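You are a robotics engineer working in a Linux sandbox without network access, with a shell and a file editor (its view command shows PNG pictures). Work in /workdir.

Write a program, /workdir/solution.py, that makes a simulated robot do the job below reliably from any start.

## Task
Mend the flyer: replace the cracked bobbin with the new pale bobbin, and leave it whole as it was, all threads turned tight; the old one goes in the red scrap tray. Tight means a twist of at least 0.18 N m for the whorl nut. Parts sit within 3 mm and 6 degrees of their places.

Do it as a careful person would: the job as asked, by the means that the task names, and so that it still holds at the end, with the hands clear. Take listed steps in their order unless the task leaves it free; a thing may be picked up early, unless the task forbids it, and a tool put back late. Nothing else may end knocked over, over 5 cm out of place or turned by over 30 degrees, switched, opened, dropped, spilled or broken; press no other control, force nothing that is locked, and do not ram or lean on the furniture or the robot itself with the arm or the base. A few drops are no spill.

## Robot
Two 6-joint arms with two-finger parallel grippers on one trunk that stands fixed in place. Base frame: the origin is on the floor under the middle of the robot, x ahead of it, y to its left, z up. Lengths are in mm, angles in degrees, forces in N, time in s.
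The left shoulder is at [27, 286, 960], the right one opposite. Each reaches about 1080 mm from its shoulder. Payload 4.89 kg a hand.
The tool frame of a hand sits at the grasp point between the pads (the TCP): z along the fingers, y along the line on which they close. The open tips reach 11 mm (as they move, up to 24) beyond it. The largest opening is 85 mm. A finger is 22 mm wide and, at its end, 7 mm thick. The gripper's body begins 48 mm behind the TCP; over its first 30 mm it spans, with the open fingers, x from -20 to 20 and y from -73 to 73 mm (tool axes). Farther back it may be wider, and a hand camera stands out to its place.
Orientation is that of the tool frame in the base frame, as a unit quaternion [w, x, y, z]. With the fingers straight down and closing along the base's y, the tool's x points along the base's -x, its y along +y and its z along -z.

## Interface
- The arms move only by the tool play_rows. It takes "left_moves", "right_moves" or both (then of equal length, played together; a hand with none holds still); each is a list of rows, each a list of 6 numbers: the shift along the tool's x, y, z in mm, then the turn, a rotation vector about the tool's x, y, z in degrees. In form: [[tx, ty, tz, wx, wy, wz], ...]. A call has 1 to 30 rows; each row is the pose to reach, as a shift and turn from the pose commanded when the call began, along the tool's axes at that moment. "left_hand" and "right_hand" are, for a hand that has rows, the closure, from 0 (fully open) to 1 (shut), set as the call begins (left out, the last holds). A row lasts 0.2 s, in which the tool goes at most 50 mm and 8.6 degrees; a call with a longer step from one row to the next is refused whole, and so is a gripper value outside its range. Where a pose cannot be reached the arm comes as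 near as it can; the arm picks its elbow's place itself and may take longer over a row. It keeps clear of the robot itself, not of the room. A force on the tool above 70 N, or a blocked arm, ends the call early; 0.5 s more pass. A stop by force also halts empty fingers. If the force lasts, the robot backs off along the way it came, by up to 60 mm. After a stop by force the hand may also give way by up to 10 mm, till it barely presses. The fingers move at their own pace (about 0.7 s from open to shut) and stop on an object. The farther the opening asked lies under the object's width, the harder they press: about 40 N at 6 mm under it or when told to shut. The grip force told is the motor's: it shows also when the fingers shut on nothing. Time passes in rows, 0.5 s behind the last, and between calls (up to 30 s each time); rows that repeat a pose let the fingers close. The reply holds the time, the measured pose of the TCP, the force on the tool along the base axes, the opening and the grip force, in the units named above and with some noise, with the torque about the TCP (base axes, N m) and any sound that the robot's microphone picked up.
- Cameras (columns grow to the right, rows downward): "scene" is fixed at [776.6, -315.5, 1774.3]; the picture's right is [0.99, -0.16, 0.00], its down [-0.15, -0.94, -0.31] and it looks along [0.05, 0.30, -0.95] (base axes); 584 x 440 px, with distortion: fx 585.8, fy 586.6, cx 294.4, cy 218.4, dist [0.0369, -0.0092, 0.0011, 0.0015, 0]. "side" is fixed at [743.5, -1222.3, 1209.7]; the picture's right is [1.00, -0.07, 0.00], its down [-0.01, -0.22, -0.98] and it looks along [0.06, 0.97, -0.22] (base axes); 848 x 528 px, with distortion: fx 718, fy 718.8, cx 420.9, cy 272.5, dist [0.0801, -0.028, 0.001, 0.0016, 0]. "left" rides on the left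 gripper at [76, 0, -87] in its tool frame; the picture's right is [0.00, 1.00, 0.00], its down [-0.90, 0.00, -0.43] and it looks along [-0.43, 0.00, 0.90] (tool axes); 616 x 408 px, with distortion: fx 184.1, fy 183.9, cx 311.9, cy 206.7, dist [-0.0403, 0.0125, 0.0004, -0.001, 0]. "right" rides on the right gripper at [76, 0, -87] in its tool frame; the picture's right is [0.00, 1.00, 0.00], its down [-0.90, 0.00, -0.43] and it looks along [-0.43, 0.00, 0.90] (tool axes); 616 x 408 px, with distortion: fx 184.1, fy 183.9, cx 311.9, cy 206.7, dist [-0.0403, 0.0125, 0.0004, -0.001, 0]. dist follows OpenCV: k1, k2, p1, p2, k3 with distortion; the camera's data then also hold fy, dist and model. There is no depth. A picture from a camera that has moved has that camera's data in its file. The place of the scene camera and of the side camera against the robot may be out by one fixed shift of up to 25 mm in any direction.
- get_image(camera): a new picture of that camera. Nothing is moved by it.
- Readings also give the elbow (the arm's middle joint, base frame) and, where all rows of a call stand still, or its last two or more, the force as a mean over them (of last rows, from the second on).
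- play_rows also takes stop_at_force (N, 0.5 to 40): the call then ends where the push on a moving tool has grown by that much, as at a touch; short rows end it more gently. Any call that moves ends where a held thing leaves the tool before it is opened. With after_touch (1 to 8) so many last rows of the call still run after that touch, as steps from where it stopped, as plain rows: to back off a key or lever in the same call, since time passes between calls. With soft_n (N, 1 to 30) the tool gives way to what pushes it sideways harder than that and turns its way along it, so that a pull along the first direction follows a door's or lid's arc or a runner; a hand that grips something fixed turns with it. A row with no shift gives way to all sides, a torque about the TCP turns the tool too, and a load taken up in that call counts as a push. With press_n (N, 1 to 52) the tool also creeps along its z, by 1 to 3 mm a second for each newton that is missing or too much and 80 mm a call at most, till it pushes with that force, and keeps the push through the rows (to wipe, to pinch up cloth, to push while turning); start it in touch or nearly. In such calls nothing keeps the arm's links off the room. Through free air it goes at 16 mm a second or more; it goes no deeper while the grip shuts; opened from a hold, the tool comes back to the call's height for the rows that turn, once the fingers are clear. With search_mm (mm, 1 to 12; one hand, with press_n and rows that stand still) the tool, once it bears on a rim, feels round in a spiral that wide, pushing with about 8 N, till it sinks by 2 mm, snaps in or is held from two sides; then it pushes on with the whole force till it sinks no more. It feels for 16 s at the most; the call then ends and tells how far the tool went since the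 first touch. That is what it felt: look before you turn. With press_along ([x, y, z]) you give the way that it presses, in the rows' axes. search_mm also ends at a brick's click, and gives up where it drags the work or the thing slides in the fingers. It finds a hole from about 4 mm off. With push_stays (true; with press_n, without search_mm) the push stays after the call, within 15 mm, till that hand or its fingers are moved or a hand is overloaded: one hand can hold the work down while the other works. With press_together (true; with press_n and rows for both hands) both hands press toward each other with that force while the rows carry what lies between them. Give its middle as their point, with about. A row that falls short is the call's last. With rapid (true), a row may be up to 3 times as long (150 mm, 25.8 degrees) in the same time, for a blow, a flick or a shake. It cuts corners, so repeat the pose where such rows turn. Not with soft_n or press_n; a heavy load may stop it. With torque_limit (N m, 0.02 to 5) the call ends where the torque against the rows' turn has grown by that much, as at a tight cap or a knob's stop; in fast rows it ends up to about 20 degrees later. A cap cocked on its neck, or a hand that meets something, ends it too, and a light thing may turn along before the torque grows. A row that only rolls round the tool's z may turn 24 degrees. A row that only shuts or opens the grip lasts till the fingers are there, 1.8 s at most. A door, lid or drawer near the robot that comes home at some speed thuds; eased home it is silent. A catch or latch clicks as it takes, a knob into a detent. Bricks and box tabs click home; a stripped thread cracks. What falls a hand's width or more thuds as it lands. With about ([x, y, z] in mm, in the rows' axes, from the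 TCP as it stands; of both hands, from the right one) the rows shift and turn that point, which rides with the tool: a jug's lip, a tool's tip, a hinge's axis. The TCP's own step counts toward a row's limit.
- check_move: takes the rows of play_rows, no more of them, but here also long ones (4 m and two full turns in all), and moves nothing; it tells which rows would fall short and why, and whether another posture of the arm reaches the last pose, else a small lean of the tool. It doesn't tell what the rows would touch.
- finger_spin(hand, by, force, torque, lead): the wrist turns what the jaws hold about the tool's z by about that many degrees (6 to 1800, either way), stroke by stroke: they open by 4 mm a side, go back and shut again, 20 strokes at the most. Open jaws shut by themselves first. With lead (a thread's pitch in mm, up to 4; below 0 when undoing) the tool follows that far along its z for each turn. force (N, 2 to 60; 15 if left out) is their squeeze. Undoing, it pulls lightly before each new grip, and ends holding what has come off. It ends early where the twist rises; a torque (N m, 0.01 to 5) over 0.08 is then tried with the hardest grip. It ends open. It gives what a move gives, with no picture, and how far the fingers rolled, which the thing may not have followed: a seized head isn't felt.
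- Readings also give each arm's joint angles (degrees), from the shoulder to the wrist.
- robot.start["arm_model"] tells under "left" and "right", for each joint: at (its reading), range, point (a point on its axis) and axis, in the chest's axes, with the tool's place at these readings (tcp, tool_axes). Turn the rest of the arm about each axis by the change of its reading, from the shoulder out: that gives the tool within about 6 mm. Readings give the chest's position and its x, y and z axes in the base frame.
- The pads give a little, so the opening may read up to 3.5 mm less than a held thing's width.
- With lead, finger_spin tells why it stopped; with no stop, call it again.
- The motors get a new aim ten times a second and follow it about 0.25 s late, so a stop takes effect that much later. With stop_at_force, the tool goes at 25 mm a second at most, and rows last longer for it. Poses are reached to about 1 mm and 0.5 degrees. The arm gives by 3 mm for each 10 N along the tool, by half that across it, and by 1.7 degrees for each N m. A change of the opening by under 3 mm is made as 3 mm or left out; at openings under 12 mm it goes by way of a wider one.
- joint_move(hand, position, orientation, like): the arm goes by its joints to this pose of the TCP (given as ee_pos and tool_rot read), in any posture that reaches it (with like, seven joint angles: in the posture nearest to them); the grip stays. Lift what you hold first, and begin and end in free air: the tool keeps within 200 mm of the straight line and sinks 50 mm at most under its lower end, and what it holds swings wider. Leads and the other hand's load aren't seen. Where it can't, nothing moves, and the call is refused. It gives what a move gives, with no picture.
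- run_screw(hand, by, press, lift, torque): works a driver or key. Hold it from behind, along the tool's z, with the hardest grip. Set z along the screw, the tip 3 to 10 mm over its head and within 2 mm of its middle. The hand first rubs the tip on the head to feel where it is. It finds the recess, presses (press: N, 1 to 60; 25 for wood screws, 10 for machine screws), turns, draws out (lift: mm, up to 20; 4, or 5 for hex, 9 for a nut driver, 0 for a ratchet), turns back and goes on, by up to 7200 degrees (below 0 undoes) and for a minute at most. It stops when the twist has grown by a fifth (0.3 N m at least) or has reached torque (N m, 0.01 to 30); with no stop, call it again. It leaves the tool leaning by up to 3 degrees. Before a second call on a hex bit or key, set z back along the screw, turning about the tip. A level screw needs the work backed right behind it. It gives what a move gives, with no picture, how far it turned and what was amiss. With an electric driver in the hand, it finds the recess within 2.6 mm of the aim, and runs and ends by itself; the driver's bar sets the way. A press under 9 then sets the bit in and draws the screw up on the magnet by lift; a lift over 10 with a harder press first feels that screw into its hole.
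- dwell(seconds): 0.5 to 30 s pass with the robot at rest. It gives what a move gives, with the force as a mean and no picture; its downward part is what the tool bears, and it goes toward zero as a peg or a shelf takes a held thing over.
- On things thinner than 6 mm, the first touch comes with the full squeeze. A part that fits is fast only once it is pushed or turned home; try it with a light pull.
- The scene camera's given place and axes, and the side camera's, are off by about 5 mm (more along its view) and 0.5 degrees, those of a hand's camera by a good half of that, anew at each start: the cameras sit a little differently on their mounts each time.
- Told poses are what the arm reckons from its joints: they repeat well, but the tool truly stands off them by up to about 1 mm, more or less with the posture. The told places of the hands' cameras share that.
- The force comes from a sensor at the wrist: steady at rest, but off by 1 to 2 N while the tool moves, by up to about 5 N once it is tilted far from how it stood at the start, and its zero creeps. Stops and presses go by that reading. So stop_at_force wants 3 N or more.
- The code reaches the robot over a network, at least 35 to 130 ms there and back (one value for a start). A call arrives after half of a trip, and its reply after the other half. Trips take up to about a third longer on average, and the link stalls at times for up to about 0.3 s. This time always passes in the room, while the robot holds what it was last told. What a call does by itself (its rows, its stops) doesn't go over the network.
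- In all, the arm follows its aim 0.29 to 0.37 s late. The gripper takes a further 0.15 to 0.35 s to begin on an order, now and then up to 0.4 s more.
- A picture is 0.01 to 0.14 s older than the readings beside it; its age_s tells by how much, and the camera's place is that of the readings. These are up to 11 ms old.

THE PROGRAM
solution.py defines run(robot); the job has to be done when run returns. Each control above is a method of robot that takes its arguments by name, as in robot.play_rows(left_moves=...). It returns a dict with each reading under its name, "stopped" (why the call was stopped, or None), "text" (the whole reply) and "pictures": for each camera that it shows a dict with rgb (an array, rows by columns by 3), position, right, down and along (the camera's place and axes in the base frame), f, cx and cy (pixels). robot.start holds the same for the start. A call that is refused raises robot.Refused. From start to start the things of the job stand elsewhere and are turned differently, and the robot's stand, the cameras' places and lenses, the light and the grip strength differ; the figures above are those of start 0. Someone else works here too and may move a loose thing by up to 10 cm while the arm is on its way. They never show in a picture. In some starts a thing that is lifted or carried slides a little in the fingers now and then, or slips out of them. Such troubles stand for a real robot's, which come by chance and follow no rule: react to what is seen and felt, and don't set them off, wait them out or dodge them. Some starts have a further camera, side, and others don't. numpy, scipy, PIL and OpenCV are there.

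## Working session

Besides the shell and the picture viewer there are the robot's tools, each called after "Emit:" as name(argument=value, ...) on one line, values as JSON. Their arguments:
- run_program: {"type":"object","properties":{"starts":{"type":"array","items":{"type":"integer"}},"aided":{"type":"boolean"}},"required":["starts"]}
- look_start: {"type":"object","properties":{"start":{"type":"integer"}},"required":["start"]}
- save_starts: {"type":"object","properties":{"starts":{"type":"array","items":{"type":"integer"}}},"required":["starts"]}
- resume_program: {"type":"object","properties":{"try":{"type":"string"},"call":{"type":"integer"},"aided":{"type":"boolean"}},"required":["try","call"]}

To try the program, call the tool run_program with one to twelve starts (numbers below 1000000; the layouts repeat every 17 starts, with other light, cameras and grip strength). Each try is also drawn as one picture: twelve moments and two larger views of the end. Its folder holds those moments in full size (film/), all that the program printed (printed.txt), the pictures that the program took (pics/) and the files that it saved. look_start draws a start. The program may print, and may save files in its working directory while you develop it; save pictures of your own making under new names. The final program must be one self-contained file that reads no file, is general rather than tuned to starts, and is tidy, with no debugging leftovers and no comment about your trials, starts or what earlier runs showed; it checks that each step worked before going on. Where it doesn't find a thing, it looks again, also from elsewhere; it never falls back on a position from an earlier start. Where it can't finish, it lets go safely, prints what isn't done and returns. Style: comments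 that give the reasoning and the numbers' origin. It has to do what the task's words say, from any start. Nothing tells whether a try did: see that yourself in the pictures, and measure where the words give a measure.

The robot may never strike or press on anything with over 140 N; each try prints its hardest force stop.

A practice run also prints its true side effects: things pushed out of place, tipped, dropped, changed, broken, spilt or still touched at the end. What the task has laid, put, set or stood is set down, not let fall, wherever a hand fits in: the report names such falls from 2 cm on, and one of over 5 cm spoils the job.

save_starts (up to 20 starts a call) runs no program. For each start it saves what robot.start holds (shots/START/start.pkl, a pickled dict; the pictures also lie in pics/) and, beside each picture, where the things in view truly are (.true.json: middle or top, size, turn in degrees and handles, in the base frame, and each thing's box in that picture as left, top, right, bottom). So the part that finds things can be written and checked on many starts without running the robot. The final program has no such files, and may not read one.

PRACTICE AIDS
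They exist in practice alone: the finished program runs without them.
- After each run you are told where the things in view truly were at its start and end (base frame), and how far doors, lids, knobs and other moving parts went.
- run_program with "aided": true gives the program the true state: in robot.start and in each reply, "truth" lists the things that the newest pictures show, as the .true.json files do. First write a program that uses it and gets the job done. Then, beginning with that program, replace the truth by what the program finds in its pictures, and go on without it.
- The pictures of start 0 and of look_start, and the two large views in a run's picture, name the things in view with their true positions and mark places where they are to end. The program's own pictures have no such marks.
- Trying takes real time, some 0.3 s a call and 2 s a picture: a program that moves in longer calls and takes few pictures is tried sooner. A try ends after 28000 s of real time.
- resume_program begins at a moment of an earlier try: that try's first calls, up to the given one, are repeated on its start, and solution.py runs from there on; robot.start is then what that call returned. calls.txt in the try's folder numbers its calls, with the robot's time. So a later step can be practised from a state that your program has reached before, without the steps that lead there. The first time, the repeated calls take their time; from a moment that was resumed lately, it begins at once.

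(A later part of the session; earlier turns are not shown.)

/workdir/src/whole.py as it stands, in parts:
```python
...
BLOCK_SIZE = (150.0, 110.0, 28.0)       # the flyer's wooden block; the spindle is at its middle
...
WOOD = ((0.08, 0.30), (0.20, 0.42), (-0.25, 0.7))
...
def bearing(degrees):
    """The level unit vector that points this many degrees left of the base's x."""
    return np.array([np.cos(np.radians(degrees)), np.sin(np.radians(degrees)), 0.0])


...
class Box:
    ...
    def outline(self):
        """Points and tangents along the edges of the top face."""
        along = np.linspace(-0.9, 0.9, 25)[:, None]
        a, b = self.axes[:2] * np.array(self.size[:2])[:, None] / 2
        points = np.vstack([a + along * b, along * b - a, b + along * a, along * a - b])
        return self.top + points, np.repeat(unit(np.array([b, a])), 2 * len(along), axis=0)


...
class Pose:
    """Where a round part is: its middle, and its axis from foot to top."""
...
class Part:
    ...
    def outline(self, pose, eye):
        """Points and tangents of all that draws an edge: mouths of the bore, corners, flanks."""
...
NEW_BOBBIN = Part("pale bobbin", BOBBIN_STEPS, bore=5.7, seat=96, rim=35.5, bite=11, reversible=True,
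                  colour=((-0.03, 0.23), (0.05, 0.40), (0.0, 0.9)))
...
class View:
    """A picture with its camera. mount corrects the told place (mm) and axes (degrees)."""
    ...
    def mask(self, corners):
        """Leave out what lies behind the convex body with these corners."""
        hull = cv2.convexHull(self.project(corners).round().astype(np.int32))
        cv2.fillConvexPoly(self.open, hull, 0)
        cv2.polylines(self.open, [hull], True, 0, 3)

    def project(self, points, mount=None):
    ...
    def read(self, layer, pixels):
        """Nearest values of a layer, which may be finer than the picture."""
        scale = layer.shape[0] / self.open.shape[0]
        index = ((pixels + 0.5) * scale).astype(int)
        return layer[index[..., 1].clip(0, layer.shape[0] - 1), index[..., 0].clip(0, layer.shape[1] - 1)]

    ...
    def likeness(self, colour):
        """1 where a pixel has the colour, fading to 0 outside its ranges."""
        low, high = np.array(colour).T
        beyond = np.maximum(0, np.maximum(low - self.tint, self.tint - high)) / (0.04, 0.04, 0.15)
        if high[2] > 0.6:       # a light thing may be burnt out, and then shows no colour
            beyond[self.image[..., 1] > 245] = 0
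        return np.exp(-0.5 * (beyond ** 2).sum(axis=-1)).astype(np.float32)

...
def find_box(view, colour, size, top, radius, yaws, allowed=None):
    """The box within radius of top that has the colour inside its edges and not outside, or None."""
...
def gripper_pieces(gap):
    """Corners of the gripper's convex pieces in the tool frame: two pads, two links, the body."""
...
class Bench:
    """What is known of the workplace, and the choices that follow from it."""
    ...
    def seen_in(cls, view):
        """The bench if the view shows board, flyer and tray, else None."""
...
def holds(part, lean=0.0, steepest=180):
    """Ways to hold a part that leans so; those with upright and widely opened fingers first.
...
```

Emit:
run_program(starts=[204,205,206,207,208,209,210,211,212])

```text
start 204: the program ran to its end; ended at 688 s after 404 calls; force stops 0; side effects: none; picture: runs/029_start204/film.png
truly, at the start (base frame, mm): spinning flyer middle [764.0, -48.0, 836.0], turned -45.0 degrees; pale bobbin middle [856.0, 84.0, 788.0], turned 9.0 degrees; nylon spacer middle [768.0, -44.0, 888.0], turned -45.0 degrees; grooved whorl middle [768.0, -44.0, 902.0], turned -45.0 degrees; whorl nut middle [768.0, -44.0, 918.0], turned -45.0 degrees; cracked bobbin middle [768.0, -44.0, 844.0], turned -45.0 degrees; red scrap tray top [953.0, -111.0, 752.0], turned -137.0 degrees
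truly, at the end (base frame, mm): spinning flyer middle [765.0, -48.0, 836.0], turned -45.0 degrees; pale bobbin middle [769.0, -44.0, 844.0], turned -29.0 degrees; nylon spacer middle [769.0, -44.0, 888.0], turned -86.0 degrees; grooved whorl middle [769.0, -44.0, 902.0], turned -42.0 degrees; whorl nut middle [769.0, -44.0, 918.0], turned 48.0 degrees; cracked bobbin middle [951.0, -109.0, 792.0], turned -30.0 degrees; red scrap tray top [953.0, -111.0, 752.0], turned -137.0 degrees
Setback: the whorl nut is not in the fingers.
Setback: the nylon spacer is not in the fingers.
The whorl nut is turned on with 0.37 N m.
The flyer is mended, and the cracked bobbin is in the scrap tray.

start 205: the program ran to its end; ended at 595 s after 342 calls; force stops 0; side effects: none; picture: runs/029_start205/film.png
truly, at the start (base frame, mm): spinning flyer middle [724.0, -13.0, 836.0], turned -41.0 degrees; pale bobbin middle [599.0, 256.0, 788.0], turned -136.0 degrees; nylon spacer middle [728.0, -8.0, 888.0], turned -41.0 degrees; grooved whorl middle [728.0, -8.0, 902.0], turned -41.0 degrees; whorl nut middle [728.0, -8.0, 918.0], turned -41.0 degrees; cracked bobbin middle [728.0, -8.0, 844.0], turned -41.0 degrees; red scrap tray top [905.0, -112.0, 752.0], turned -134.0 degrees
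truly, at the end (base frame, mm): spinning flyer middle [724.0, -13.0, 836.0], turned -42.0 degrees; pale bobbin middle [728.0, -9.0, 844.0], turned 148.0 degrees; nylon spacer middle [729.0, -8.0, 888.0], turned -49.0 degrees; grooved whorl middle [729.0, -8.0, 902.0], turned -43.0 degrees; whorl nut middle [729.0, -8.0, 918.0], turned 11.0 degrees; cracked bobbin middle [902.0, -112.0, 792.0], turned -26.0 degrees; red scrap tray top [905.0, -112.0, 752.0], turned -134.0 degrees
The whorl nut is turned on with 0.37 N m.
The flyer is mended, and the cracked bobbin is in the scrap tray.

start 206: the program ran to its end; ended at 734 s after 435 calls; force stops 0; side effects: none; picture: runs/029_start206/film.png
truly, at the start (base frame, mm): spinning flyer middle [571.0, 34.0, 836.0], turned -92.0 degrees; pale bobbin middle [633.0, 186.0, 788.0], turned 16.0 degrees; nylon spacer middle [578.0, 34.0, 888.0], turned -92.0 degrees; grooved whorl middle [578.0, 34.0, 902.0], turned -92.0 degrees; whorl nut middle [578.0, 34.0, 918.0], turned -92.0 degrees; cracked bobbin middle [578.0, 34.0, 844.0], turned -92.0 degrees; red scrap tray top [871.0, -79.0, 752.0], turned -131.0 degrees
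truly, at the end (base frame, mm): spinning flyer middle [571.0, 34.0, 836.0], turned -93.0 degrees; pale bobbin middle [577.0, 33.0, 844.0], turned -39.0 degrees; nylon spacer middle [578.0, 33.0, 888.0], turned -93.0 degrees; grooved whorl middle [577.0, 34.0, 902.0], turned -86.0 degrees; whorl nut middle [578.0, 33.0, 918.0], turned -29.0 degrees; cracked bobbin middle [871.0, -77.0, 792.0], turned -60.0 degrees; red scrap tray top [871.0, -79.0, 752.0], turned -131.0 degrees
Setback: the grooved whorl is not in the fingers.
Setback: the whorl nut is not in the fingers.
The whorl nut is turned on with 0.39 N m.
The flyer is mended, and the cracked bobbin is in the scrap tray.

start 207: the program ran to its end; ended at 590 s after 351 calls; force stops 0; side effects: none; picture: runs/029_start207/film.png
truly, at the start (base frame, mm): spinning flyer middle [774.0, -63.0, 836.0], turned -55.0 degrees; pale bobbin middle [820.0, 126.0, 788.0], turned -27.0 degrees; nylon spacer middle [779.0, -59.0, 888.0], turned -55.0 degrees; grooved whorl middle [779.0, -59.0, 902.0], turned -55.0 degrees; whorl nut middle [779.0, -59.0, 918.0], turned -55.0 degrees; cracked bobbin middle [779.0, -59.0, 844.0], turned -55.0 degrees; red scrap tray top [1008.0, -133.0, 752.0], turned -133.0 degrees
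truly, at the end (base frame, mm): spinning flyer middle [772.0, -65.0, 836.0], turned -54.0 degrees; pale bobbin middle [778.0, -62.0, 844.0], turned -131.0 degrees; nylon spacer middle [778.0, -62.0, 888.0], turned -54.0 degrees; grooved whorl middle [778.0, -62.0, 902.0], turned -56.0 degrees; whorl nut middle [778.0, -62.0, 918.0], turned 12.0 degrees; cracked bobbin middle [1009.0, -133.0, 792.0], turned -9.0 degrees; red scrap tray top [1008.0, -133.0, 752.0], turned -133.0 degrees
The whorl nut is turned on with 0.39 N m.
The flyer is mended, and the cracked bobbin is in the scrap tray.

start 208: the program ran to its end; ended at 583 s after 353 calls; force stops 0; side effects: none; picture: runs/029_start208/film.png
truly, at the start (base frame, mm): spinning flyer middle [459.0, -477.0, 836.0], turned -130.0 degrees; pale bobbin middle [494.0, -318.0, 788.0], turned 117.0 degrees; nylon spacer middle [463.0, -481.0, 888.0], turned -130.0 degrees; grooved whorl middle [463.0, -481.0, 902.0], turned -130.0 degrees; whorl nut middle [463.0, -481.0, 918.0], turned -130.0 degrees; cracked bobbin middle [463.0, -481.0, 844.0], turned -130.0 degrees; red scrap tray top [486.0, -684.0, 752.0], turned 180.0 degrees; scrap tray middle [486.0, -684.0, 763.0], turned -90.0 degrees; flyer leaflet middle [745.0, -546.0, 873.0], turned -86.0 degrees; blue work board middle [437.0, -444.0, 744.0], turned -90.0 degrees
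truly, at the end (base frame, mm): spinning flyer middle [458.0, -476.0, 836.0], turned -131.0 degrees; pale bobbin middle [463.0, -480.0, 844.0], turned 145.0 degrees; nylon spacer middle [463.0, -479.0, 888.0], turned -133.0 degrees; grooved whorl middle [463.0, -479.0, 902.0], turned -133.0 degrees; whorl nut middle [463.0, -480.0, 918.0], turned -82.0 degrees; cracked bobbin middle [485.0, -682.0, 792.0], turned -145.0 degrees; red scrap tray top [486.0, -684.0, 752.0], turned 180.0 degrees; blue work board middle [438.0, -443.0, 744.0], turned -90.0 degrees
The whorl nut is turned on with 0.39 N m.
The flyer is mended, and the cracked bobbin is in the scrap tray.

start 209: the program ran to its end; ended at 1427 s after 764 calls; force stops 0; side effects: none; picture: runs/029_start209/film.png
truly, at the start (base frame, mm): spinning flyer middle [836.0, 161.0, 836.0], turned -47.0 degrees; pale bobbin middle [628.0, 354.0, 788.0], turned -19.0 degrees; nylon spacer middle [841.0, 165.0, 888.0], turned -47.0 degrees; grooved whorl middle [841.0, 165.0, 902.0], turned -47.0 degrees; whorl nut middle [841.0, 165.0, 918.0], turned -47.0 degrees; cracked bobbin middle [841.0, 165.0, 844.0], turned -47.0 degrees; red scrap tray top [968.0, -14.0, 752.0], turned -136.0 degrees
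truly, at the end (base frame, mm): spinning flyer middle [837.0, 161.0, 836.0], turned -48.0 degrees; pale bobbin middle [842.0, 165.0, 844.0], turned -95.0 degrees; nylon spacer middle [842.0, 165.0, 888.0], turned -51.0 degrees; grooved whorl middle [843.0, 165.0, 902.0], turned -58.0 degrees; whorl nut middle [842.0, 165.0, 918.0], turned -134.0 degrees; cracked bobbin middle [970.0, -18.0, 792.0], turned -47.0 degrees; red scrap tray top [968.0, -14.0, 752.0], turned -136.0 degrees
Setback: the fingers met something on their way to the whorl nut.
Setback: the pale bobbin has missed the spindle.
Setback: the left arm fell short of [ 909.  206. 1030.].
Setback: the grooved whorl is not in the fingers.
The whorl nut is turned on with 0.39 N m.
Setback: the whorl nut is not down in its place.
Setback: the fingers met something on their way to the whorl nut.
Setback: the whorl nut is not in the fingers.
Setback: the whorl nut is not in the fingers.
The whorl nut is turned on with 0.38 N m.
The flyer is mended, and the cracked bobbin is in the scrap tray.

start 210: the program ran to its end; ended at 728 s after 403 calls; force stops 0; side effects: none; picture: runs/029_start210/film.png
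truly, at the start (base frame, mm): spinning flyer middle [819.0, -112.0, 836.0], turned -36.0 degrees; pale bobbin middle [770.0, 150.0, 788.0], turned 86.0 degrees; nylon spacer middle [822.0, -107.0, 888.0], turned -36.0 degrees; grooved whorl middle [822.0, -107.0, 902.0], turned -36.0 degrees; whorl nut middle [822.0, -107.0, 918.0], turned -36.0 degrees; cracked bobbin middle [822.0, -107.0, 844.0], turned -36.0 degrees; red scrap tray top [988.0, -218.0, 752.0], turned -134.0 degrees
truly, at the end (base frame, mm): spinning flyer middle [819.0, -113.0, 836.0], turned -36.0 degrees; pale bobbin middle [822.0, -108.0, 844.0], turned 26.0 degrees; nylon spacer middle [823.0, -108.0, 888.0], turned -25.0 degrees; grooved whorl middle [822.0, -108.0, 902.0], turned -22.0 degrees; whorl nut middle [823.0, -108.0, 918.0], turned 8.0 degrees; cracked bobbin middle [986.0, -218.0, 792.0], turned -21.0 degrees; red scrap tray top [988.0, -218.0, 752.0], turned -134.0 degrees
Setback: the grooved whorl is not in the fingers.
Setback: the grooved whorl is not in the fingers.
The whorl nut is turned on with 0.37 N m.
The flyer is mended, and the cracked bobbin is in the scrap tray.

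start 211: the program ran to its end; ended at 598 s after 341 calls; force stops 0; side effects: none; picture: runs/029_start211/film.png
truly, at the start (base frame, mm): spinning flyer middle [662.0, -153.0, 836.0], turned -88.0 degrees; pale bobbin middle [639.0, 41.0, 788.0], turned -72.0 degrees; nylon spacer middle [669.0, -153.0, 888.0], turned -88.0 degrees; grooved whorl middle [669.0, -153.0, 902.0], turned -88.0 degrees; whorl nut middle [669.0, -153.0, 918.0], turned -88.0 degrees; cracked bobbin middle [669.0, -153.0, 844.0], turned -88.0 degrees; red scrap tray top [855.0, -238.0, 752.0], turned -137.0 degrees
truly, at the end (base frame, mm): spinning flyer middle [663.0, -153.0, 836.0], turned -88.0 degrees; pale bobbin middle [670.0, -153.0, 844.0], turned -28.0 degrees; nylon spacer middle [669.0, -152.0, 888.0], turned -91.0 degrees; grooved whorl middle [669.0, -152.0, 902.0], turned -89.0 degrees; whorl nut middle [669.0, -152.0, 918.0], turned -28.0 degrees; cracked bobbin middle [855.0, -241.0, 792.0], turned -102.0 degrees; red scrap tray top [855.0, -238.0, 752.0], turned -137.0 degrees
The whorl nut is turned on with 0.40 N m.
The flyer is mended, and the cracked bobbin is in the scrap tray.

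start 212: the program ran to its end; ended at 639 s after 372 calls; force stops 0; side effects: none; picture: runs/029_start212/film.png
truly, at the start (base frame, mm): spinning flyer middle [571.0, -10.0, 836.0], turned 6.0 degrees; pale bobbin middle [579.0, 256.0, 788.0], turned 140.0 degrees; nylon spacer middle [570.0, -4.0, 888.0], turned 6.0 degrees; grooved whorl middle [570.0, -4.0, 902.0], turned 6.0 degrees; whorl nut middle [570.0, -4.0, 918.0], turned 6.0 degrees; cracked bobbin middle [570.0, -4.0, 844.0], turned 6.0 degrees; red scrap tray top [848.0, -155.0, 752.0], turned -135.0 degrees; blue work board middle [644.0, -19.0, 744.0], turned -45.0 degrees
truly, at the end (base frame, mm): spinning flyer middle [572.0, -10.0, 836.0], turned 5.0 degrees; pale bobbin middle [571.0, -4.0, 844.0], turned 110.0 degrees; nylon spacer middle [571.0, -4.0, 888.0], turned 5.0 degrees; grooved whorl middle [571.0, -4.0, 902.0], turned -1.0 degrees; whorl nut middle [571.0, -4.0, 918.0], turned 56.0 degrees; cracked bobbin middle [848.0, -157.0, 792.0], turned -9.0 degrees; red scrap tray top [848.0, -155.0, 752.0], turned -136.0 degrees
The whorl nut is turned on with 0.37 N m.
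The flyer is mended, and the cracked bobbin is in the scrap tray.
```

View /workdir/runs/029_start209/film.png

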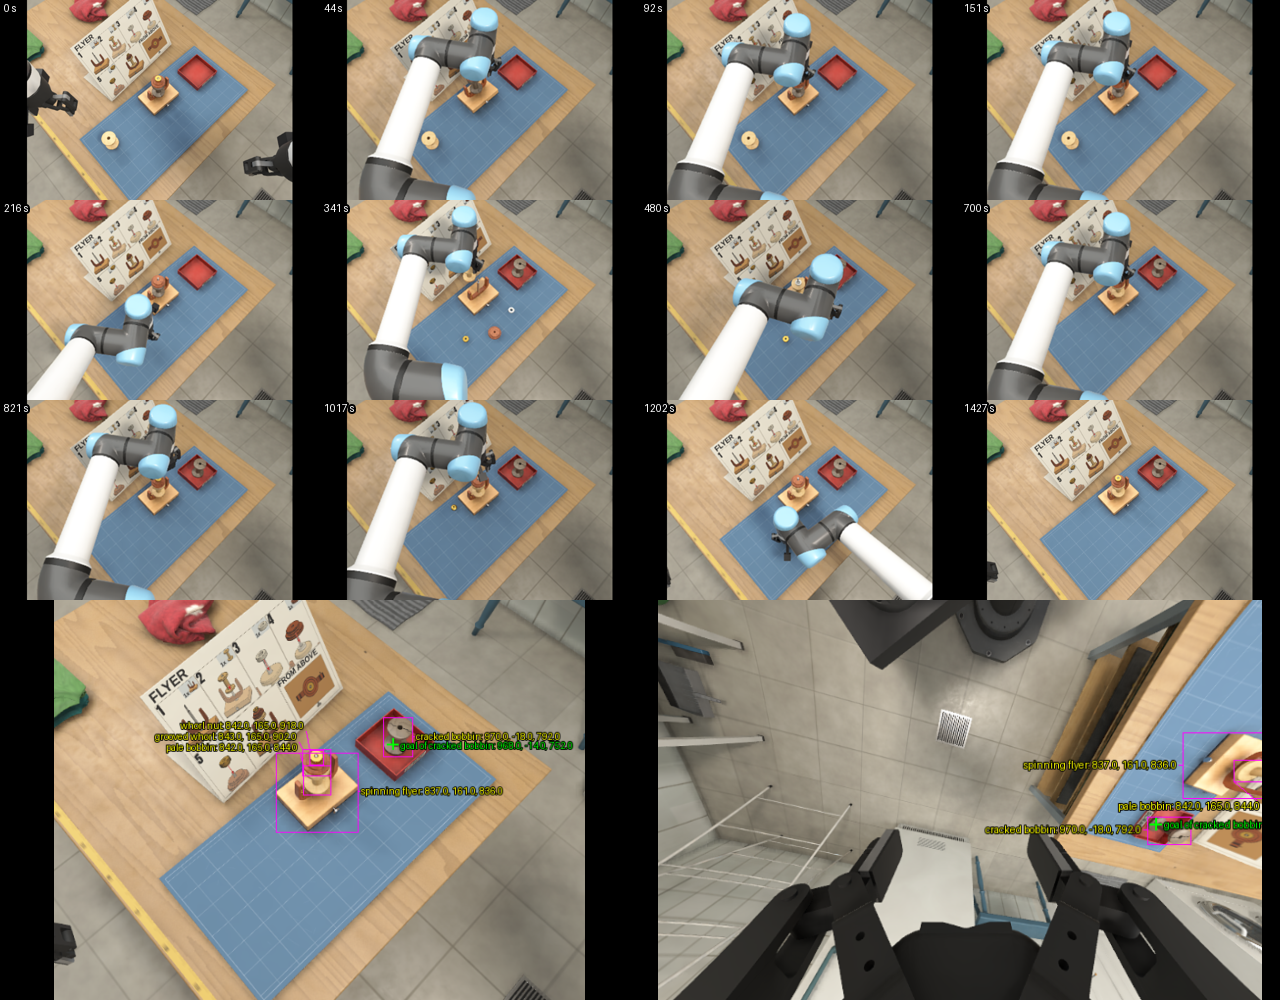

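```bash
cd /workdir && cp solution.py dev/good_029.py; ls runs/029_start209 runs/029_start209/pics | head -40; du -sh runs/029_start209
```

```text
runs/029_start209:
calls.txt
film
film.png
pics
printed.txt
solution.py

runs/029_start209/pics:
000_left.json
000_left.png
000_right.json
000_right.png
000_scene.json
000_scene.png
000_side.json
000_side.png
005_scene.json
005_scene.png
013_left.json
013_left.png
017_left.json
017_left.png
019_left.json
019_left.png
021_left.json
021_left.png
024_left.json
024_left.png
028_left.json
028_left.png
039_left.json
039_left.png
042_left.json
042_left.png
044_left.json
044_left.png
046_left.json
046_left.png
050_left.json
51M	runs/029_start209
```

```bash
cd /workdir && ls runs/029_start209/pics | grep png | tr '\n' ' ' | cut -c1-1500; cat runs/029_start209/pics/013_left.json; cat dev/mont.py | head -30; sed -n 1,60p runs/029_start209/calls.txt | tr '\n' ';'
```

```text
000_left.png 000_right.png 000_scene.png 000_side.png 005_scene.png 013_left.png 017_left.png 019_left.png 021_left.png 024_left.png 028_left.png 039_left.png 042_left.png 044_left.png 046_left.png 050_left.png 145_left.png 149_left.png 162_left.png 165_left.png 179_left.png 182_left.png 184_left.png 199_left.png 200_left.png 204_left.png 209_left.png 213_left.png 215_left.png 216_left.png 234_left.png 238_left.png 240_left.png 242_left.png 244_left.png 249_left.png 253_left.png 257_left.png 259_left.png 260_left.png 271_left.png 273_left.png 276_left.png 278_left.png 282_left.png 286_left.png 290_left.png 292_left.png 293_left.png 303_left.png 305_left.png 307_left.png 309_left.png 314_left.png 323_left.png 325_left.png 327_left.png 329_left.png 335_left.png 337_left.png 339_left.png 341_left.png 347_left.png 349_left.png 351_left.png 353_left.png 357_left.png 361_left.png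 366_left.png 368_left.png 369_left.png 390_left.png 392_left.png 394_left.png 396_left.png 400_left.png 404_left.png 408_left.png 410_left.png 411_left.png 478_left.png 480_left.png 482_left.png 484_left.png 490_left.png 492_left.png 494_left.png 496_left.png 499_left.png 505_left.png 507_left.png 509_left.png 512_left.png 515_left.png 590_left.png 592_left.png 593_left.png 606_left.png 608_left.png 610_left.png 612_left.png 618_left.png 620_left.png 622_left.png 624_left.png 629_left.png 631_left.png 633_left.png 635_left.png 639_left.png 644_left.png 648_left.png 653_left.png 655_left.png 657_left.png 65
{"position": [766.0, 173.8, 1134.9], "right": [0.1526, 0.9883, 0.0009], "down": [0.8898, -0.1377, 0.4349], "along": [0.43, -0.0656, -0.9005], "f": 184.1, "cx": 311.9, "cy": 206.7, "fy": 183.9, "dist": [-0.0403, 0.0125, 0.0004, -0.001, 0], "model": "radial", "age_s": 0.028}import sys,cv2,numpy as np,glob
# mont.py out x0 y0 x1 y1 scale cols files...
out=sys.argv[1]; x0,y0,x1,y1=map(int,sys.argv[2:6]); sc=float(sys.argv[6]); cols=int(sys.argv[7])
ims=[]
for f in sys.argv[8:]:
    im=cv2.imread(f)[y0:y1,x0:x1]
    im=cv2.resize(im,None,fx=sc,fy=sc,interpolation=cv2.INTER_CUBIC if sc>1 else cv2.INTER_AREA)
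    p=f.split('/'); cv2.putText(im,(p[1][-8:]+' ' if len(p)>2 else '')+p[-1][:-4],(5,15),0,.5,(0,255,255),1)
    ims.append(im)
H=max(i.shape[0] for i in ims);W=max(i.shape[1] for i in ims)
ims=[np.pad(i,((0,H-i.shape[0]),(0,W-i.shape[1]),(0,0))) for i in ims]
while len(ims)%cols: ims.append(ims[0]*0)
cv2.imwrite(out,np.vstack([np.hstack(ims[i:i+cols]) for i in range(0,len(ims),cols)]))
1 2.6 s play_rows;2 3.5 s play_rows;3 5.3 s play_rows;4 5.3 s get_image;5 11.2 s play_rows;6 12.9 s play_rows;7 17.1 s play_rows;8 18.9 s play_rows;9 20.6 s play_rows;10 20.7 s get_image;11 24.9 s play_rows;12 25.9 s play_rows;13 26.0 s get_image;14 27.5 s play_rows;15 27.6 s get_image;16 29.2 s play_rows;17 29.3 s get_image;18 30.9 s play_rows;19 30.9 s get_image;20 33.6 s play_rows;21 37.5 s play_rows;22 37.6 s get_image;23 38.6 s play_rows;24 41.7 s play_rows;25 43.9 s play_rows;26 45.0 s play_rows;27 46.6 s play_rows;28 51.4 s play_rows;29 55.3 s play_rows;30 56.2 s play_rows;31 56.3 s get_image;32 58.1 s play_rows;33 58.1 s get_image;34 59.7 s play_rows;35 59.7 s get_image;36 61.3 s play_rows;37 61.3 s get_image;38 75.0 s play_rows;39 79.0 s play_rows;40 79.0 s get_image;41 80.1 s play_rows;42 83.2 s play_rows;43 85.5 s play_rows;44 86.4 s play_rows;45 87.8 s play_rows;46 88.9 s play_rows;47 92.4 s play_rows;48 93.6 s play_rows;49 94.7 s play_rows;50 95.9 s play_rows;51 97.2 s play_rows;52 100.8 s play_rows;53 101.7 s play_rows;54 104.0 s play_rows;55 105.1 s play_rows;56 108.7 s play_rows;57 109.8 s play_rows;58 110.9 s play_rows;59 112.1 s play_rows;60 113.2 s play_rows;
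```

```bash
cd /workdir && P=runs/029_start209/pics; python3 dev/mont.py /tmp/m.png 108 40 508 340 1 4 $P/{013,017,019,021,024,028,039,050,215,216,410,411}_left.png; mkdir -p dev/keep && cp -r $P dev/keep/p209
```

```text
(no output)
```

View /tmp/m.png

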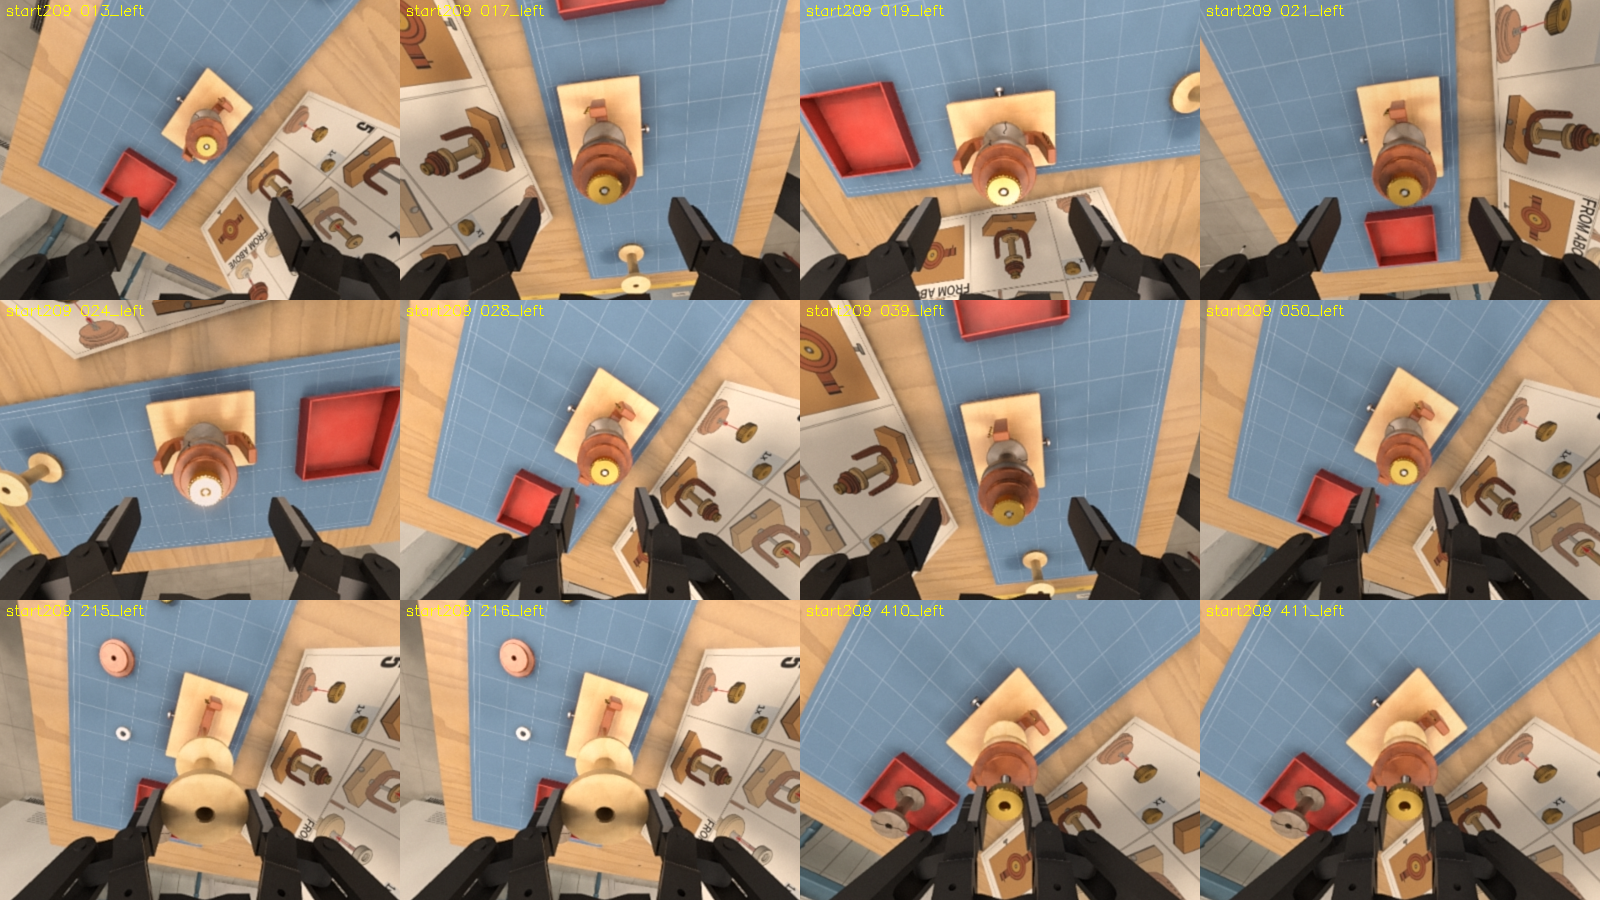

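```bash
cd /workdir && cat > dev/raw.py <<'E'
"""views from the pics folder of an unaided run"""
import sys,json,glob,cv2,numpy as np,pickle
sys.path[:0]=['/workdir/src']
from whole import *
np.set_printoptions(suppress=True,precision=2,linewidth=200)
def pic(f):
    d=json.load(open(f[:-4]+'.json')); d['rgb']=cv2.imread(f)[...,::-1]; d['position']=np.array(d['position']); return d
def tool(d):
    A=np.array([[0,1,0],[-0.9003,0,-0.4353],[-0.4353,0,0.9003]]); W=np.array([d['right'],d['down'],d['along']])
    R=W.T@A; return d['position']-R@np.array([76,0,-87.]),R
def view(f,mount=np.zeros(6),gap=85,load=None):
    d=pic(f); v=View(d,mount); p,R=tool(d)
    for piece in gripper_pieces(gap): v.mask(p+piece@R.T)
    if load:
        h=next(holds(load)); v.mask(load.outline(Pose(p+R@h.centre,R@h.axis),v.eye)[0])
    v.p,v.R=p,R
    return v
E
cat > /tmp/t.py <<'E'
import sys; sys.path[:0]=['/workdir/dev']
from raw import *
P='/workdir/dev/keep/p209/'
b=Bench.seen_in(View(pic(P+'005_scene.png'))); print(b.board,b.flyer)
ims=[]
for n,gap,load in [('013',85,None),('017',85,None),('024',85,None),('028',41,None),('050',41,None),('213',56,NEW_BOBBIN),('215',56,NEW_BOBBIN),('478',85,None)]:
    v=view(P+n+'_left.png',gap=gap,load=load)
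    top=np.array([841,165,776.]); r=find_box(v,WOOD,BLOCK_SIZE,top,130,133+np.arange(-40,41,4))
    px=v.project(top+45*bearing(133)+35*bearing(223)); px2=v.project(top-45*bearing(133)+35*bearing(223))
    print(n,v.p,r,v.read(v.image,px),v.read(v.tint,px),v.read(v.image,px2),v.read(v.tint,px2))
    ims.append((v.likeness(WOOD)*255*v.open)[40:340,108:508])
cv2.imwrite('/tmp/m.png',np.vstack([np.hstack(ims[:4]),np.hstack(ims[4:])]))
E
python3 /tmp/t.py
```

```text
Box(top=array([771.07, 121.  , 748.  ]), yaw=134, size=(700.0, 340.0, 8.0)) Box(top=array([843.07, 160.  , 776.  ]), yaw=132, size=(150.0, 110.0, 28.0))
013 [ 841.09  162.28 1047.86] Box(top=array([841., 165., 776.]), yaw=np.int64(133), size=(150.0, 110.0, 28.0)) [242.74 182.03 122.36] [0.2  0.32 0.22] [244.46 193.11 138.16] [0.15 0.26 0.28]
017 [840.66 163.87 954.4 ] Box(top=array([841., 162., 776.]), yaw=np.int64(133), size=(150.0, 110.0, 28.0)) [161.25  88.39  59.1 ] [ 0.49  0.31 -0.48] [253.9  201.87 142.73] [0.14 0.27 0.31]
024 [841.61 166.12 954.2 ] Box(top=array([844., 165., 776.]), yaw=np.int64(133), size=(150.0, 110.0, 28.0)) [199.84 123.78  87.47] [ 0.38  0.26 -0.12] [244.99 199.24 148.58] [0.12 0.22 0.34]
028 [839.49 165.3  984.53] Box(top=array([850., 153., 776.]), yaw=np.int64(129), size=(150.0, 110.0, 28.0)) [254.69 205.42 138.51] [0.13 0.32 0.23] [254.45 216.37 155.97] [0.08 0.25 0.28]
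050 [839.89 165.99 984.57] Box(top=array([841., 165., 776.]), yaw=np.int64(133), size=(150.0, 110.0, 28.0)) [240.86 183.44 123.44] [0.19 0.32 0.23] [242.97 194.83 138.97] [0.14 0.26 0.28]
213 [ 835.15  169.27 1028.54] Box(top=array([841., 165., 776.]), yaw=np.int64(133), size=(150.0, 110.0, 28.0)) [237.21 189.29 131.21] [0.14 0.29 0.28] [236.21 196.46 143.9 ] [0.1  0.24 0.32]
215 [ 840.11  165.59 1016.66] Box(top=array([841., 165., 776.]), yaw=np.int64(133), size=(150.0, 110.0, 28.0)) [253.44 202.   138.65] [0.14 0.3  0.27] [255.   212.77 154.08] [0.09 0.25 0.32]
478 [842.12 162.82 954.06] Box(top=array([832., 174., 776.]), yaw=np.int64(133), size=(150.0, 110.0, 28.0)) [164.3   90.43  58.93] [ 0.49  0.33 -0.51] [254.77 211.09 149.01] [0.1  0.27 0.3 ][ WARN:0@4.293] global loadsave.cpp:1063 imwrite_ Unsupported depth image for selected encoder is fallbacked to CV_8U.
```

View /tmp/m.png

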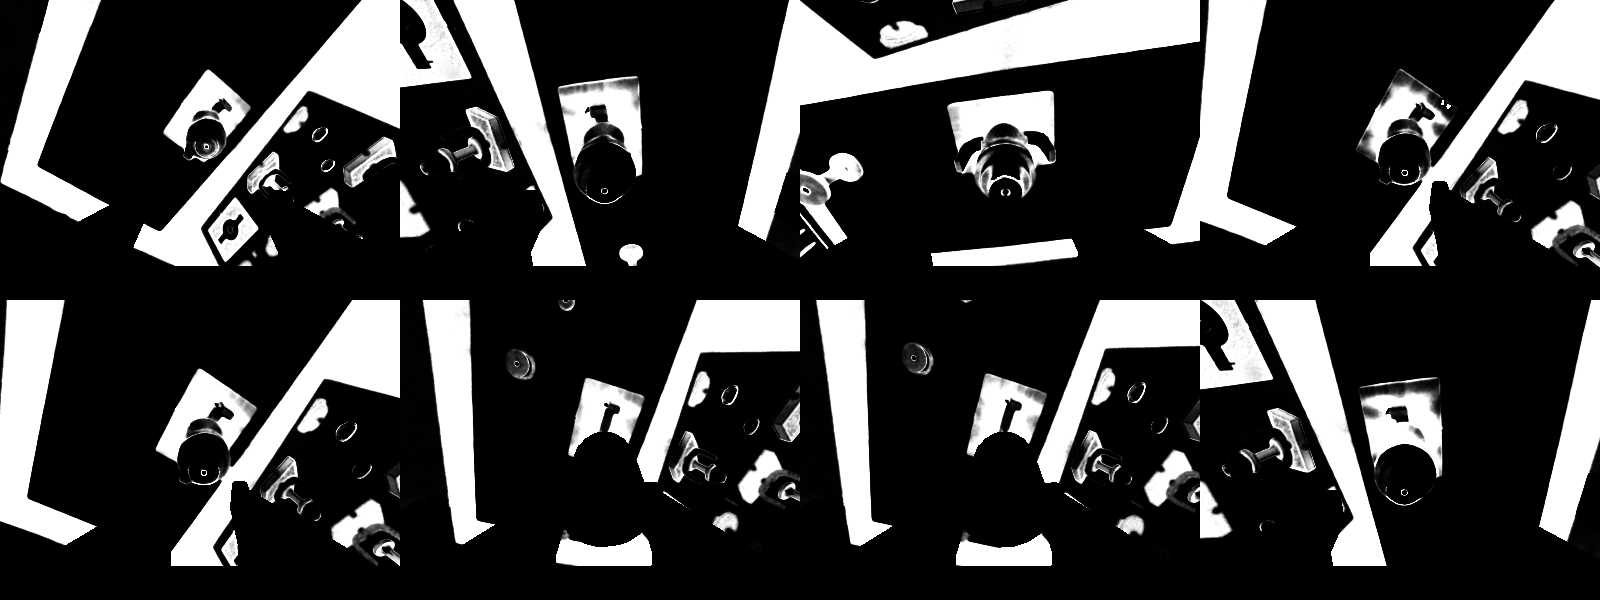

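```bash
cd /workdir && ls -la runs/*/log.pkl | awk '{print $5/1e6, $9}' | tr '\n' ';'; ls shots | tr '\n' ' '; cat dev/replay.py | head -40; cat dev/t_box.py | head -40
```

```text
34.0432 runs/007_start3/log.pkl;34.0431 runs/007_start4/log.pkl;34.0385 runs/007_start5/log.pkl;21.2051 runs/007_start6/log.pkl;34.0483 runs/008_start0/log.pkl;34.038 runs/008_start10/log.pkl;34.0383 runs/008_start11/log.pkl;34.0397 runs/008_start12/log.pkl;35.5496 runs/008_start13/log.pkl;34.0541 runs/008_start14/log.pkl;34.795 runs/008_start15/log.pkl;7.59269 runs/008_start16/log.pkl;20.4474 runs/008_start2/log.pkl;34.0394 runs/008_start7/log.pkl;34.055 runs/008_start8/log.pkl;34.0384 runs/008_start9/log.pkl;30.2696 runs/009_start17/log.pkl;27.2445 runs/009_start20/log.pkl;40.8594 runs/009_start21/log.pkl;30.271 runs/009_start22/log.pkl;34.0505 runs/010_start18/log.pkl;30.2699 runs/010_start20/log.pkl;40.8594 runs/010_start21/log.pkl;30.2711 runs/010_start23/log.pkl;30.2726 runs/010_start24/log.pkl;12.1176 runs/010_start25/log.pkl;30.2694 runs/010_start26/log.pkl;30.2694 runs/010_start27/log.pkl;34.0507 runs/010_start28/log.pkl;30.2678 runs/010_start29/log.pkl;39.3439 runs/010_start30/log.pkl;36.3188 runs/011_start22/log.pkl;27.2421 runs/011_start23/log.pkl;37.0779 runs/011_start25/log.pkl;32.5349 runs/011_start27/log.pkl;20.4533 runs/012_start17/log.pkl;30.2711 runs/016_start22/log.pkl;37.8521 runs/016_start31/log.pkl;37.833 runs/016_start32/log.pkl;30.2695 runs/016_start33/log.pkl;34.0544 runs/016_start34/log.pkl;37.834 runs/016_start35/log.pkl;36.3205 runs/016_start36/log.pkl;30.27 runs/016_start37/log.pkl;8.33613 runs/018_start17/log.pkl;8.33633 runs/018_start22/log.pkl;8.33642 runs/018_start31/log.pkl;9.09247 runs/019_start108/log.pkl;5.29296 runs/020_start108/log.pkl;11.345 runs/021_start108/log.pkl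;5e-06 runs/022_start106/log.pkl;21.9352 runs/023_start106/log.pkl;18.9251 runs/024_start116/log.pkl;5e-06 runs/025_start116/log.pkl;3.78041 runs/026_start116/log.pkl;6.04855 runs/027_start116/log.pkl;11.3407 runs/028_start116/log.pkl;0 1 10 11 12 13 14 15 16 2 3 4 5 6 7 8 9 import sys, pickle, time; sys.path[:0]=['src','dev']
import numpy as np, cv2
from whole import *
np.set_printoptions(suppress=True, precision=2, linewidth=200)
PARTS={p.name:p for p in (NUT,WHORL,SPACER,OLD_BOBBIN,NEW_BOBBIN)}
def load(run): return pickle.load(open(f'runs/{run}/log.pkl','rb'))
def mk(e):
    v=View(e['pic'],e['mount'])
    if e['p'] is not None:
        for piece in gripper_pieces(e['gap']): v.mask(e['p']+piece@e['R'].T)
    return v
def bench_of(e): return Bench(*[Box(t.copy(),y,s) for t,y,s in e['bench']])
def draw(v,part,pose,half=30,size=270,txt='',at=None):
    c=v.project(pose.centre if at is None else at); k=size/(2*half)
    im=cv2.resize(cv2.getRectSubPix(np.ascontiguousarray(v.picture['rgb']),(2*half,2*half),tuple(map(float,c))),(size,size),interpolation=cv2.INTER_CUBIC)
    if pose is not None:
        p,t=part.outline(pose,v.eye); p=p[~part.hides(pose,p,v.eye)]
        for q in (v.project(p)-c+half)*k-0.5: cv2.circle(im,tuple(int(x) for x in q.round()),1,(255,0,0),-1)
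    cv2.putText(im,txt,(2,12),0,.45,(255,255,0),1); return im
def sheet(ims,cols,out):
    ims=list(ims)
    while len(ims)%cols: ims.append(ims[0]*0)
    cv2.imwrite(out,np.vstack([np.hstack(ims[i:i+cols]) for i in range(0,len(ims),cols)])[:,:,::-1])
import sys,time; sys.path[:0]=['dev','src']
from t_geo import *
M=pickle.load(open('/tmp/M.pkl','rb'))
ims=[]
for s,L in logs():
  for e in L:
    if e['tag'] not in('survey','overview'): continue
    v=mk(e); T=e['truth']; t=time.time()
    if e['tag']=='survey':
        mid=v.eye+v.axes[2]*(748-v.eye[2])/v.axes[2][2]
        mb,board=find_box(v,BLUE,BOARD_SIZE,mid,400,range(0,180,2))
    else:
        mb,board=find_box(v,BLUE,BOARD_SIZE,board.top,100,board.yaw+np.arange(-6,7))
    t1=time.time()-t
    on=lambda P: board.inset(P)>20
    mf,blk=find_box(v,WOOD,BLOCK_SIZE,board.top+28*UP,380,range(0,180,4),on)
    mt,tray=find_box(v,RED,TRAY_SIZE,board.top+30*UP,380,range(0,90,4),on)
    print(s,e['tag'],'board %.2f'%mb,board.top[:2],board.yaw,'| block %.2f'%mf,(blk.top-T['whorl nut']['centre'])[:2],(blk.yaw-T['spinning flyer']['yaw']+90)%180-90,'| tray %.2f'%mt,(tray.top-T['red scrap tray']['top'])[:2],(tray.yaw-T['red scrap tray']['yaw']+45)%90-45,'t %.1f %.1f'%(t1,time.time()-t), 'insets',board.inset(np.array([T[n].get('centre',T[n].get('top')) for n in('whorl nut','red scrap tray','pale bobbin')])))
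    im=e['pic']['rgb'].copy()
    for b in(board,blk,tray):
        for q in v.project(b.outline()[0]): cv2.circle(im,tuple(map(int,q.round())),1,(0,255,0),-1)
    ims.append(cv2.resize(im,(600,420)))
sheet(ims[:12],4,'/tmp/m0.png')
```

Emit:
save_starts(starts=[1000,1001,1002,1003,1004,1005,1006,1007,1008,1009,1010,1011,1012,1013,1014,1015,1016,1017,1018,1019])

```text
shots/1000: start.pkl, pics/000_scene.true.json, pics/000_right.true.json, pics/000_left.true.json, pics/000_side.true.json
shots/1001: start.pkl, pics/000_scene.true.json, pics/000_right.true.json, pics/000_left.true.json, pics/000_side.true.json
shots/1002: start.pkl, pics/000_scene.true.json, pics/000_right.true.json, pics/000_left.true.json, pics/000_side.true.json
shots/1003: start.pkl, pics/000_scene.true.json, pics/000_right.true.json, pics/000_left.true.json, pics/000_side.true.json
shots/1004: start.pkl, pics/000_scene.true.json, pics/000_right.true.json, pics/000_left.true.json, pics/000_side.true.json
shots/1005: start.pkl, pics/000_scene.true.json, pics/000_right.true.json, pics/000_left.true.json, pics/000_side.true.json
shots/1006: start.pkl, pics/000_scene.true.json, pics/000_right.true.json, pics/000_left.true.json, pics/000_side.true.json
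shots/1007: start.pkl, pics/000_scene.true.json, pics/000_right.true.json, pics/000_left.true.json, pics/000_side.true.json
shots/1008: start.pkl, pics/000_scene.true.json, pics/000_right.true.json, pics/000_left.true.json, pics/000_side.true.json
shots/1009: start.pkl, pics/000_scene.true.json, pics/000_right.true.json, pics/000_left.true.json, pics/000_side.true.json
shots/1010: start.pkl, pics/000_scene.true.json, pics/000_right.true.json, pics/000_left.true.json, pics/000_side.true.json
shots/1011: start.pkl, pics/000_scene.true.json, pics/000_right.true.json, pics/000_left.true.json, pics/000_side.true.json
shots/1012: start.pkl, pics/000_scene.true.json, pics/000_right.true.json, pics/000_left.true.json, pics/000_side.true.json
shots/1013: start.pkl, pics/000_scene.true.json, pics/000_right.true.json, pics/000_left.true.json, pics/000_side.true.json
shots/1014: start.pkl, pics/000_scene.true.json, pics/000_right.true.json, pics/000_left.true.json, pics/000_side.true.json
shots/1015: start.pkl, pics/000_scene.true.json, pics/000_right.true.json, pics/000_left.true.json, pics/000_side.true.json
shots/1016: start.pkl, pics/000_scene.true.json, pics/000_right.true.json, pics/000_left.true.json, pics/000_side.true.json
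shots/1017: start.pkl, pics/000_scene.true.json, pics/000_right.true.json, pics/000_left.true.json, pics/000_side.true.json
shots/1018: start.pkl, pics/000_scene.true.json, pics/000_right.true.json, pics/000_left.true.json, pics/000_side.true.json
shots/1019: start.pkl, pics/000_scene.true.json, pics/000_right.true.json, pics/000_left.true.json, pics/000_side.true.json
```

Emit:
save_starts(starts=[1020,1021,1022,1023,1024,1025,1026,1027,1028,1029,1030,1031,1032,1033,1034,1035,1036,1037,1038,1039])

```text
shots/1020: start.pkl, pics/000_scene.true.json, pics/000_right.true.json, pics/000_left.true.json, pics/000_side.true.json
shots/1021: start.pkl, pics/000_scene.true.json, pics/000_right.true.json, pics/000_left.true.json, pics/000_side.true.json
shots/1022: start.pkl, pics/000_scene.true.json, pics/000_right.true.json, pics/000_left.true.json, pics/000_side.true.json
shots/1023: start.pkl, pics/000_scene.true.json, pics/000_right.true.json, pics/000_left.true.json, pics/000_side.true.json
shots/1024: start.pkl, pics/000_scene.true.json, pics/000_right.true.json, pics/000_left.true.json, pics/000_side.true.json
shots/1025: start.pkl, pics/000_scene.true.json, pics/000_right.true.json, pics/000_left.true.json, pics/000_side.true.json
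shots/1026: start.pkl, pics/000_scene.true.json, pics/000_right.true.json, pics/000_left.true.json, pics/000_side.true.json
shots/1027: start.pkl, pics/000_scene.true.json, pics/000_right.true.json, pics/000_left.true.json, pics/000_side.true.json
shots/1028: start.pkl, pics/000_scene.true.json, pics/000_right.true.json, pics/000_left.true.json, pics/000_side.true.json
shots/1029: start.pkl, pics/000_scene.true.json, pics/000_right.true.json, pics/000_left.true.json, pics/000_side.true.json
shots/1030: start.pkl, pics/000_scene.true.json, pics/000_right.true.json, pics/000_left.true.json, pics/000_side.true.json
shots/1031: start.pkl, pics/000_scene.true.json, pics/000_right.true.json, pics/000_left.true.json, pics/000_side.true.json
shots/1032: start.pkl, pics/000_scene.true.json, pics/000_right.true.json, pics/000_left.true.json, pics/000_side.true.json
shots/1033: start.pkl, pics/000_scene.true.json, pics/000_right.true.json, pics/000_left.true.json, pics/000_side.true.json
shots/1034: start.pkl, pics/000_scene.true.json, pics/000_right.true.json, pics/000_left.true.json, pics/000_side.true.json
shots/1035: start.pkl, pics/000_scene.true.json, pics/000_right.true.json, pics/000_left.true.json, pics/000_side.true.json
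shots/1036: start.pkl, pics/000_scene.true.json, pics/000_right.true.json, pics/000_left.true.json, pics/000_side.true.json
shots/1037: start.pkl, pics/000_scene.true.json, pics/000_right.true.json, pics/000_left.true.json, pics/000_side.true.json
shots/1038: start.pkl, pics/000_scene.true.json, pics/000_right.true.json, pics/000_left.true.json, pics/000_side.true.json
shots/1039: start.pkl, pics/000_scene.true.json, pics/000_right.true.json, pics/000_left.true.json, pics/000_side.true.json
```

Emit:
save_starts(starts=[1040,1041,1042,1043,1044,1045,1046,1047,1048,1049,1050,1051,1052,1053,1054,1055,1056,1057,1058,1059])

```text
shots/1040: start.pkl, pics/000_scene.true.json, pics/000_right.true.json, pics/000_left.true.json, pics/000_side.true.json
shots/1041: start.pkl, pics/000_scene.true.json, pics/000_right.true.json, pics/000_left.true.json, pics/000_side.true.json
shots/1042: start.pkl, pics/000_scene.true.json, pics/000_right.true.json, pics/000_left.true.json, pics/000_side.true.json
shots/1043: start.pkl, pics/000_scene.true.json, pics/000_right.true.json, pics/000_left.true.json, pics/000_side.true.json
shots/1044: start.pkl, pics/000_scene.true.json, pics/000_right.true.json, pics/000_left.true.json, pics/000_side.true.json
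shots/1045: start.pkl, pics/000_scene.true.json, pics/000_right.true.json, pics/000_left.true.json, pics/000_side.true.json
shots/1046: start.pkl, pics/000_scene.true.json, pics/000_right.true.json, pics/000_left.true.json, pics/000_side.true.json
shots/1047: start.pkl, pics/000_scene.true.json, pics/000_right.true.json, pics/000_left.true.json, pics/000_side.true.json
shots/1048: start.pkl, pics/000_scene.true.json, pics/000_right.true.json, pics/000_left.true.json, pics/000_side.true.json
shots/1049: start.pkl, pics/000_scene.true.json, pics/000_right.true.json, pics/000_left.true.json, pics/000_side.true.json
shots/1050: start.pkl, pics/000_scene.true.json, pics/000_right.true.json, pics/000_left.true.json, pics/000_side.true.json
shots/1051: start.pkl, pics/000_scene.true.json, pics/000_right.true.json, pics/000_left.true.json, pics/000_side.true.json
shots/1052: start.pkl, pics/000_scene.true.json, pics/000_right.true.json, pics/000_left.true.json, pics/000_side.true.json
shots/1053: start.pkl, pics/000_scene.true.json, pics/000_right.true.json, pics/000_left.true.json, pics/000_side.true.json
shots/1054: start.pkl, pics/000_scene.true.json, pics/000_right.true.json, pics/000_left.true.json, pics/000_side.true.json
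shots/1055: start.pkl, pics/000_scene.true.json, pics/000_right.true.json, pics/000_left.true.json, pics/000_side.true.json
shots/1056: start.pkl, pics/000_scene.true.json, pics/000_right.true.json, pics/000_left.true.json, pics/000_side.true.json
shots/1057: start.pkl, pics/000_scene.true.json, pics/000_right.true.json, pics/000_left.true.json, pics/000_side.true.json
shots/1058: start.pkl, pics/000_scene.true.json, pics/000_right.true.json, pics/000_left.true.json, pics/000_side.true.json
shots/1059: start.pkl, pics/000_scene.true.json, pics/000_right.true.json, pics/000_left.true.json, pics/000_side.true.json
```

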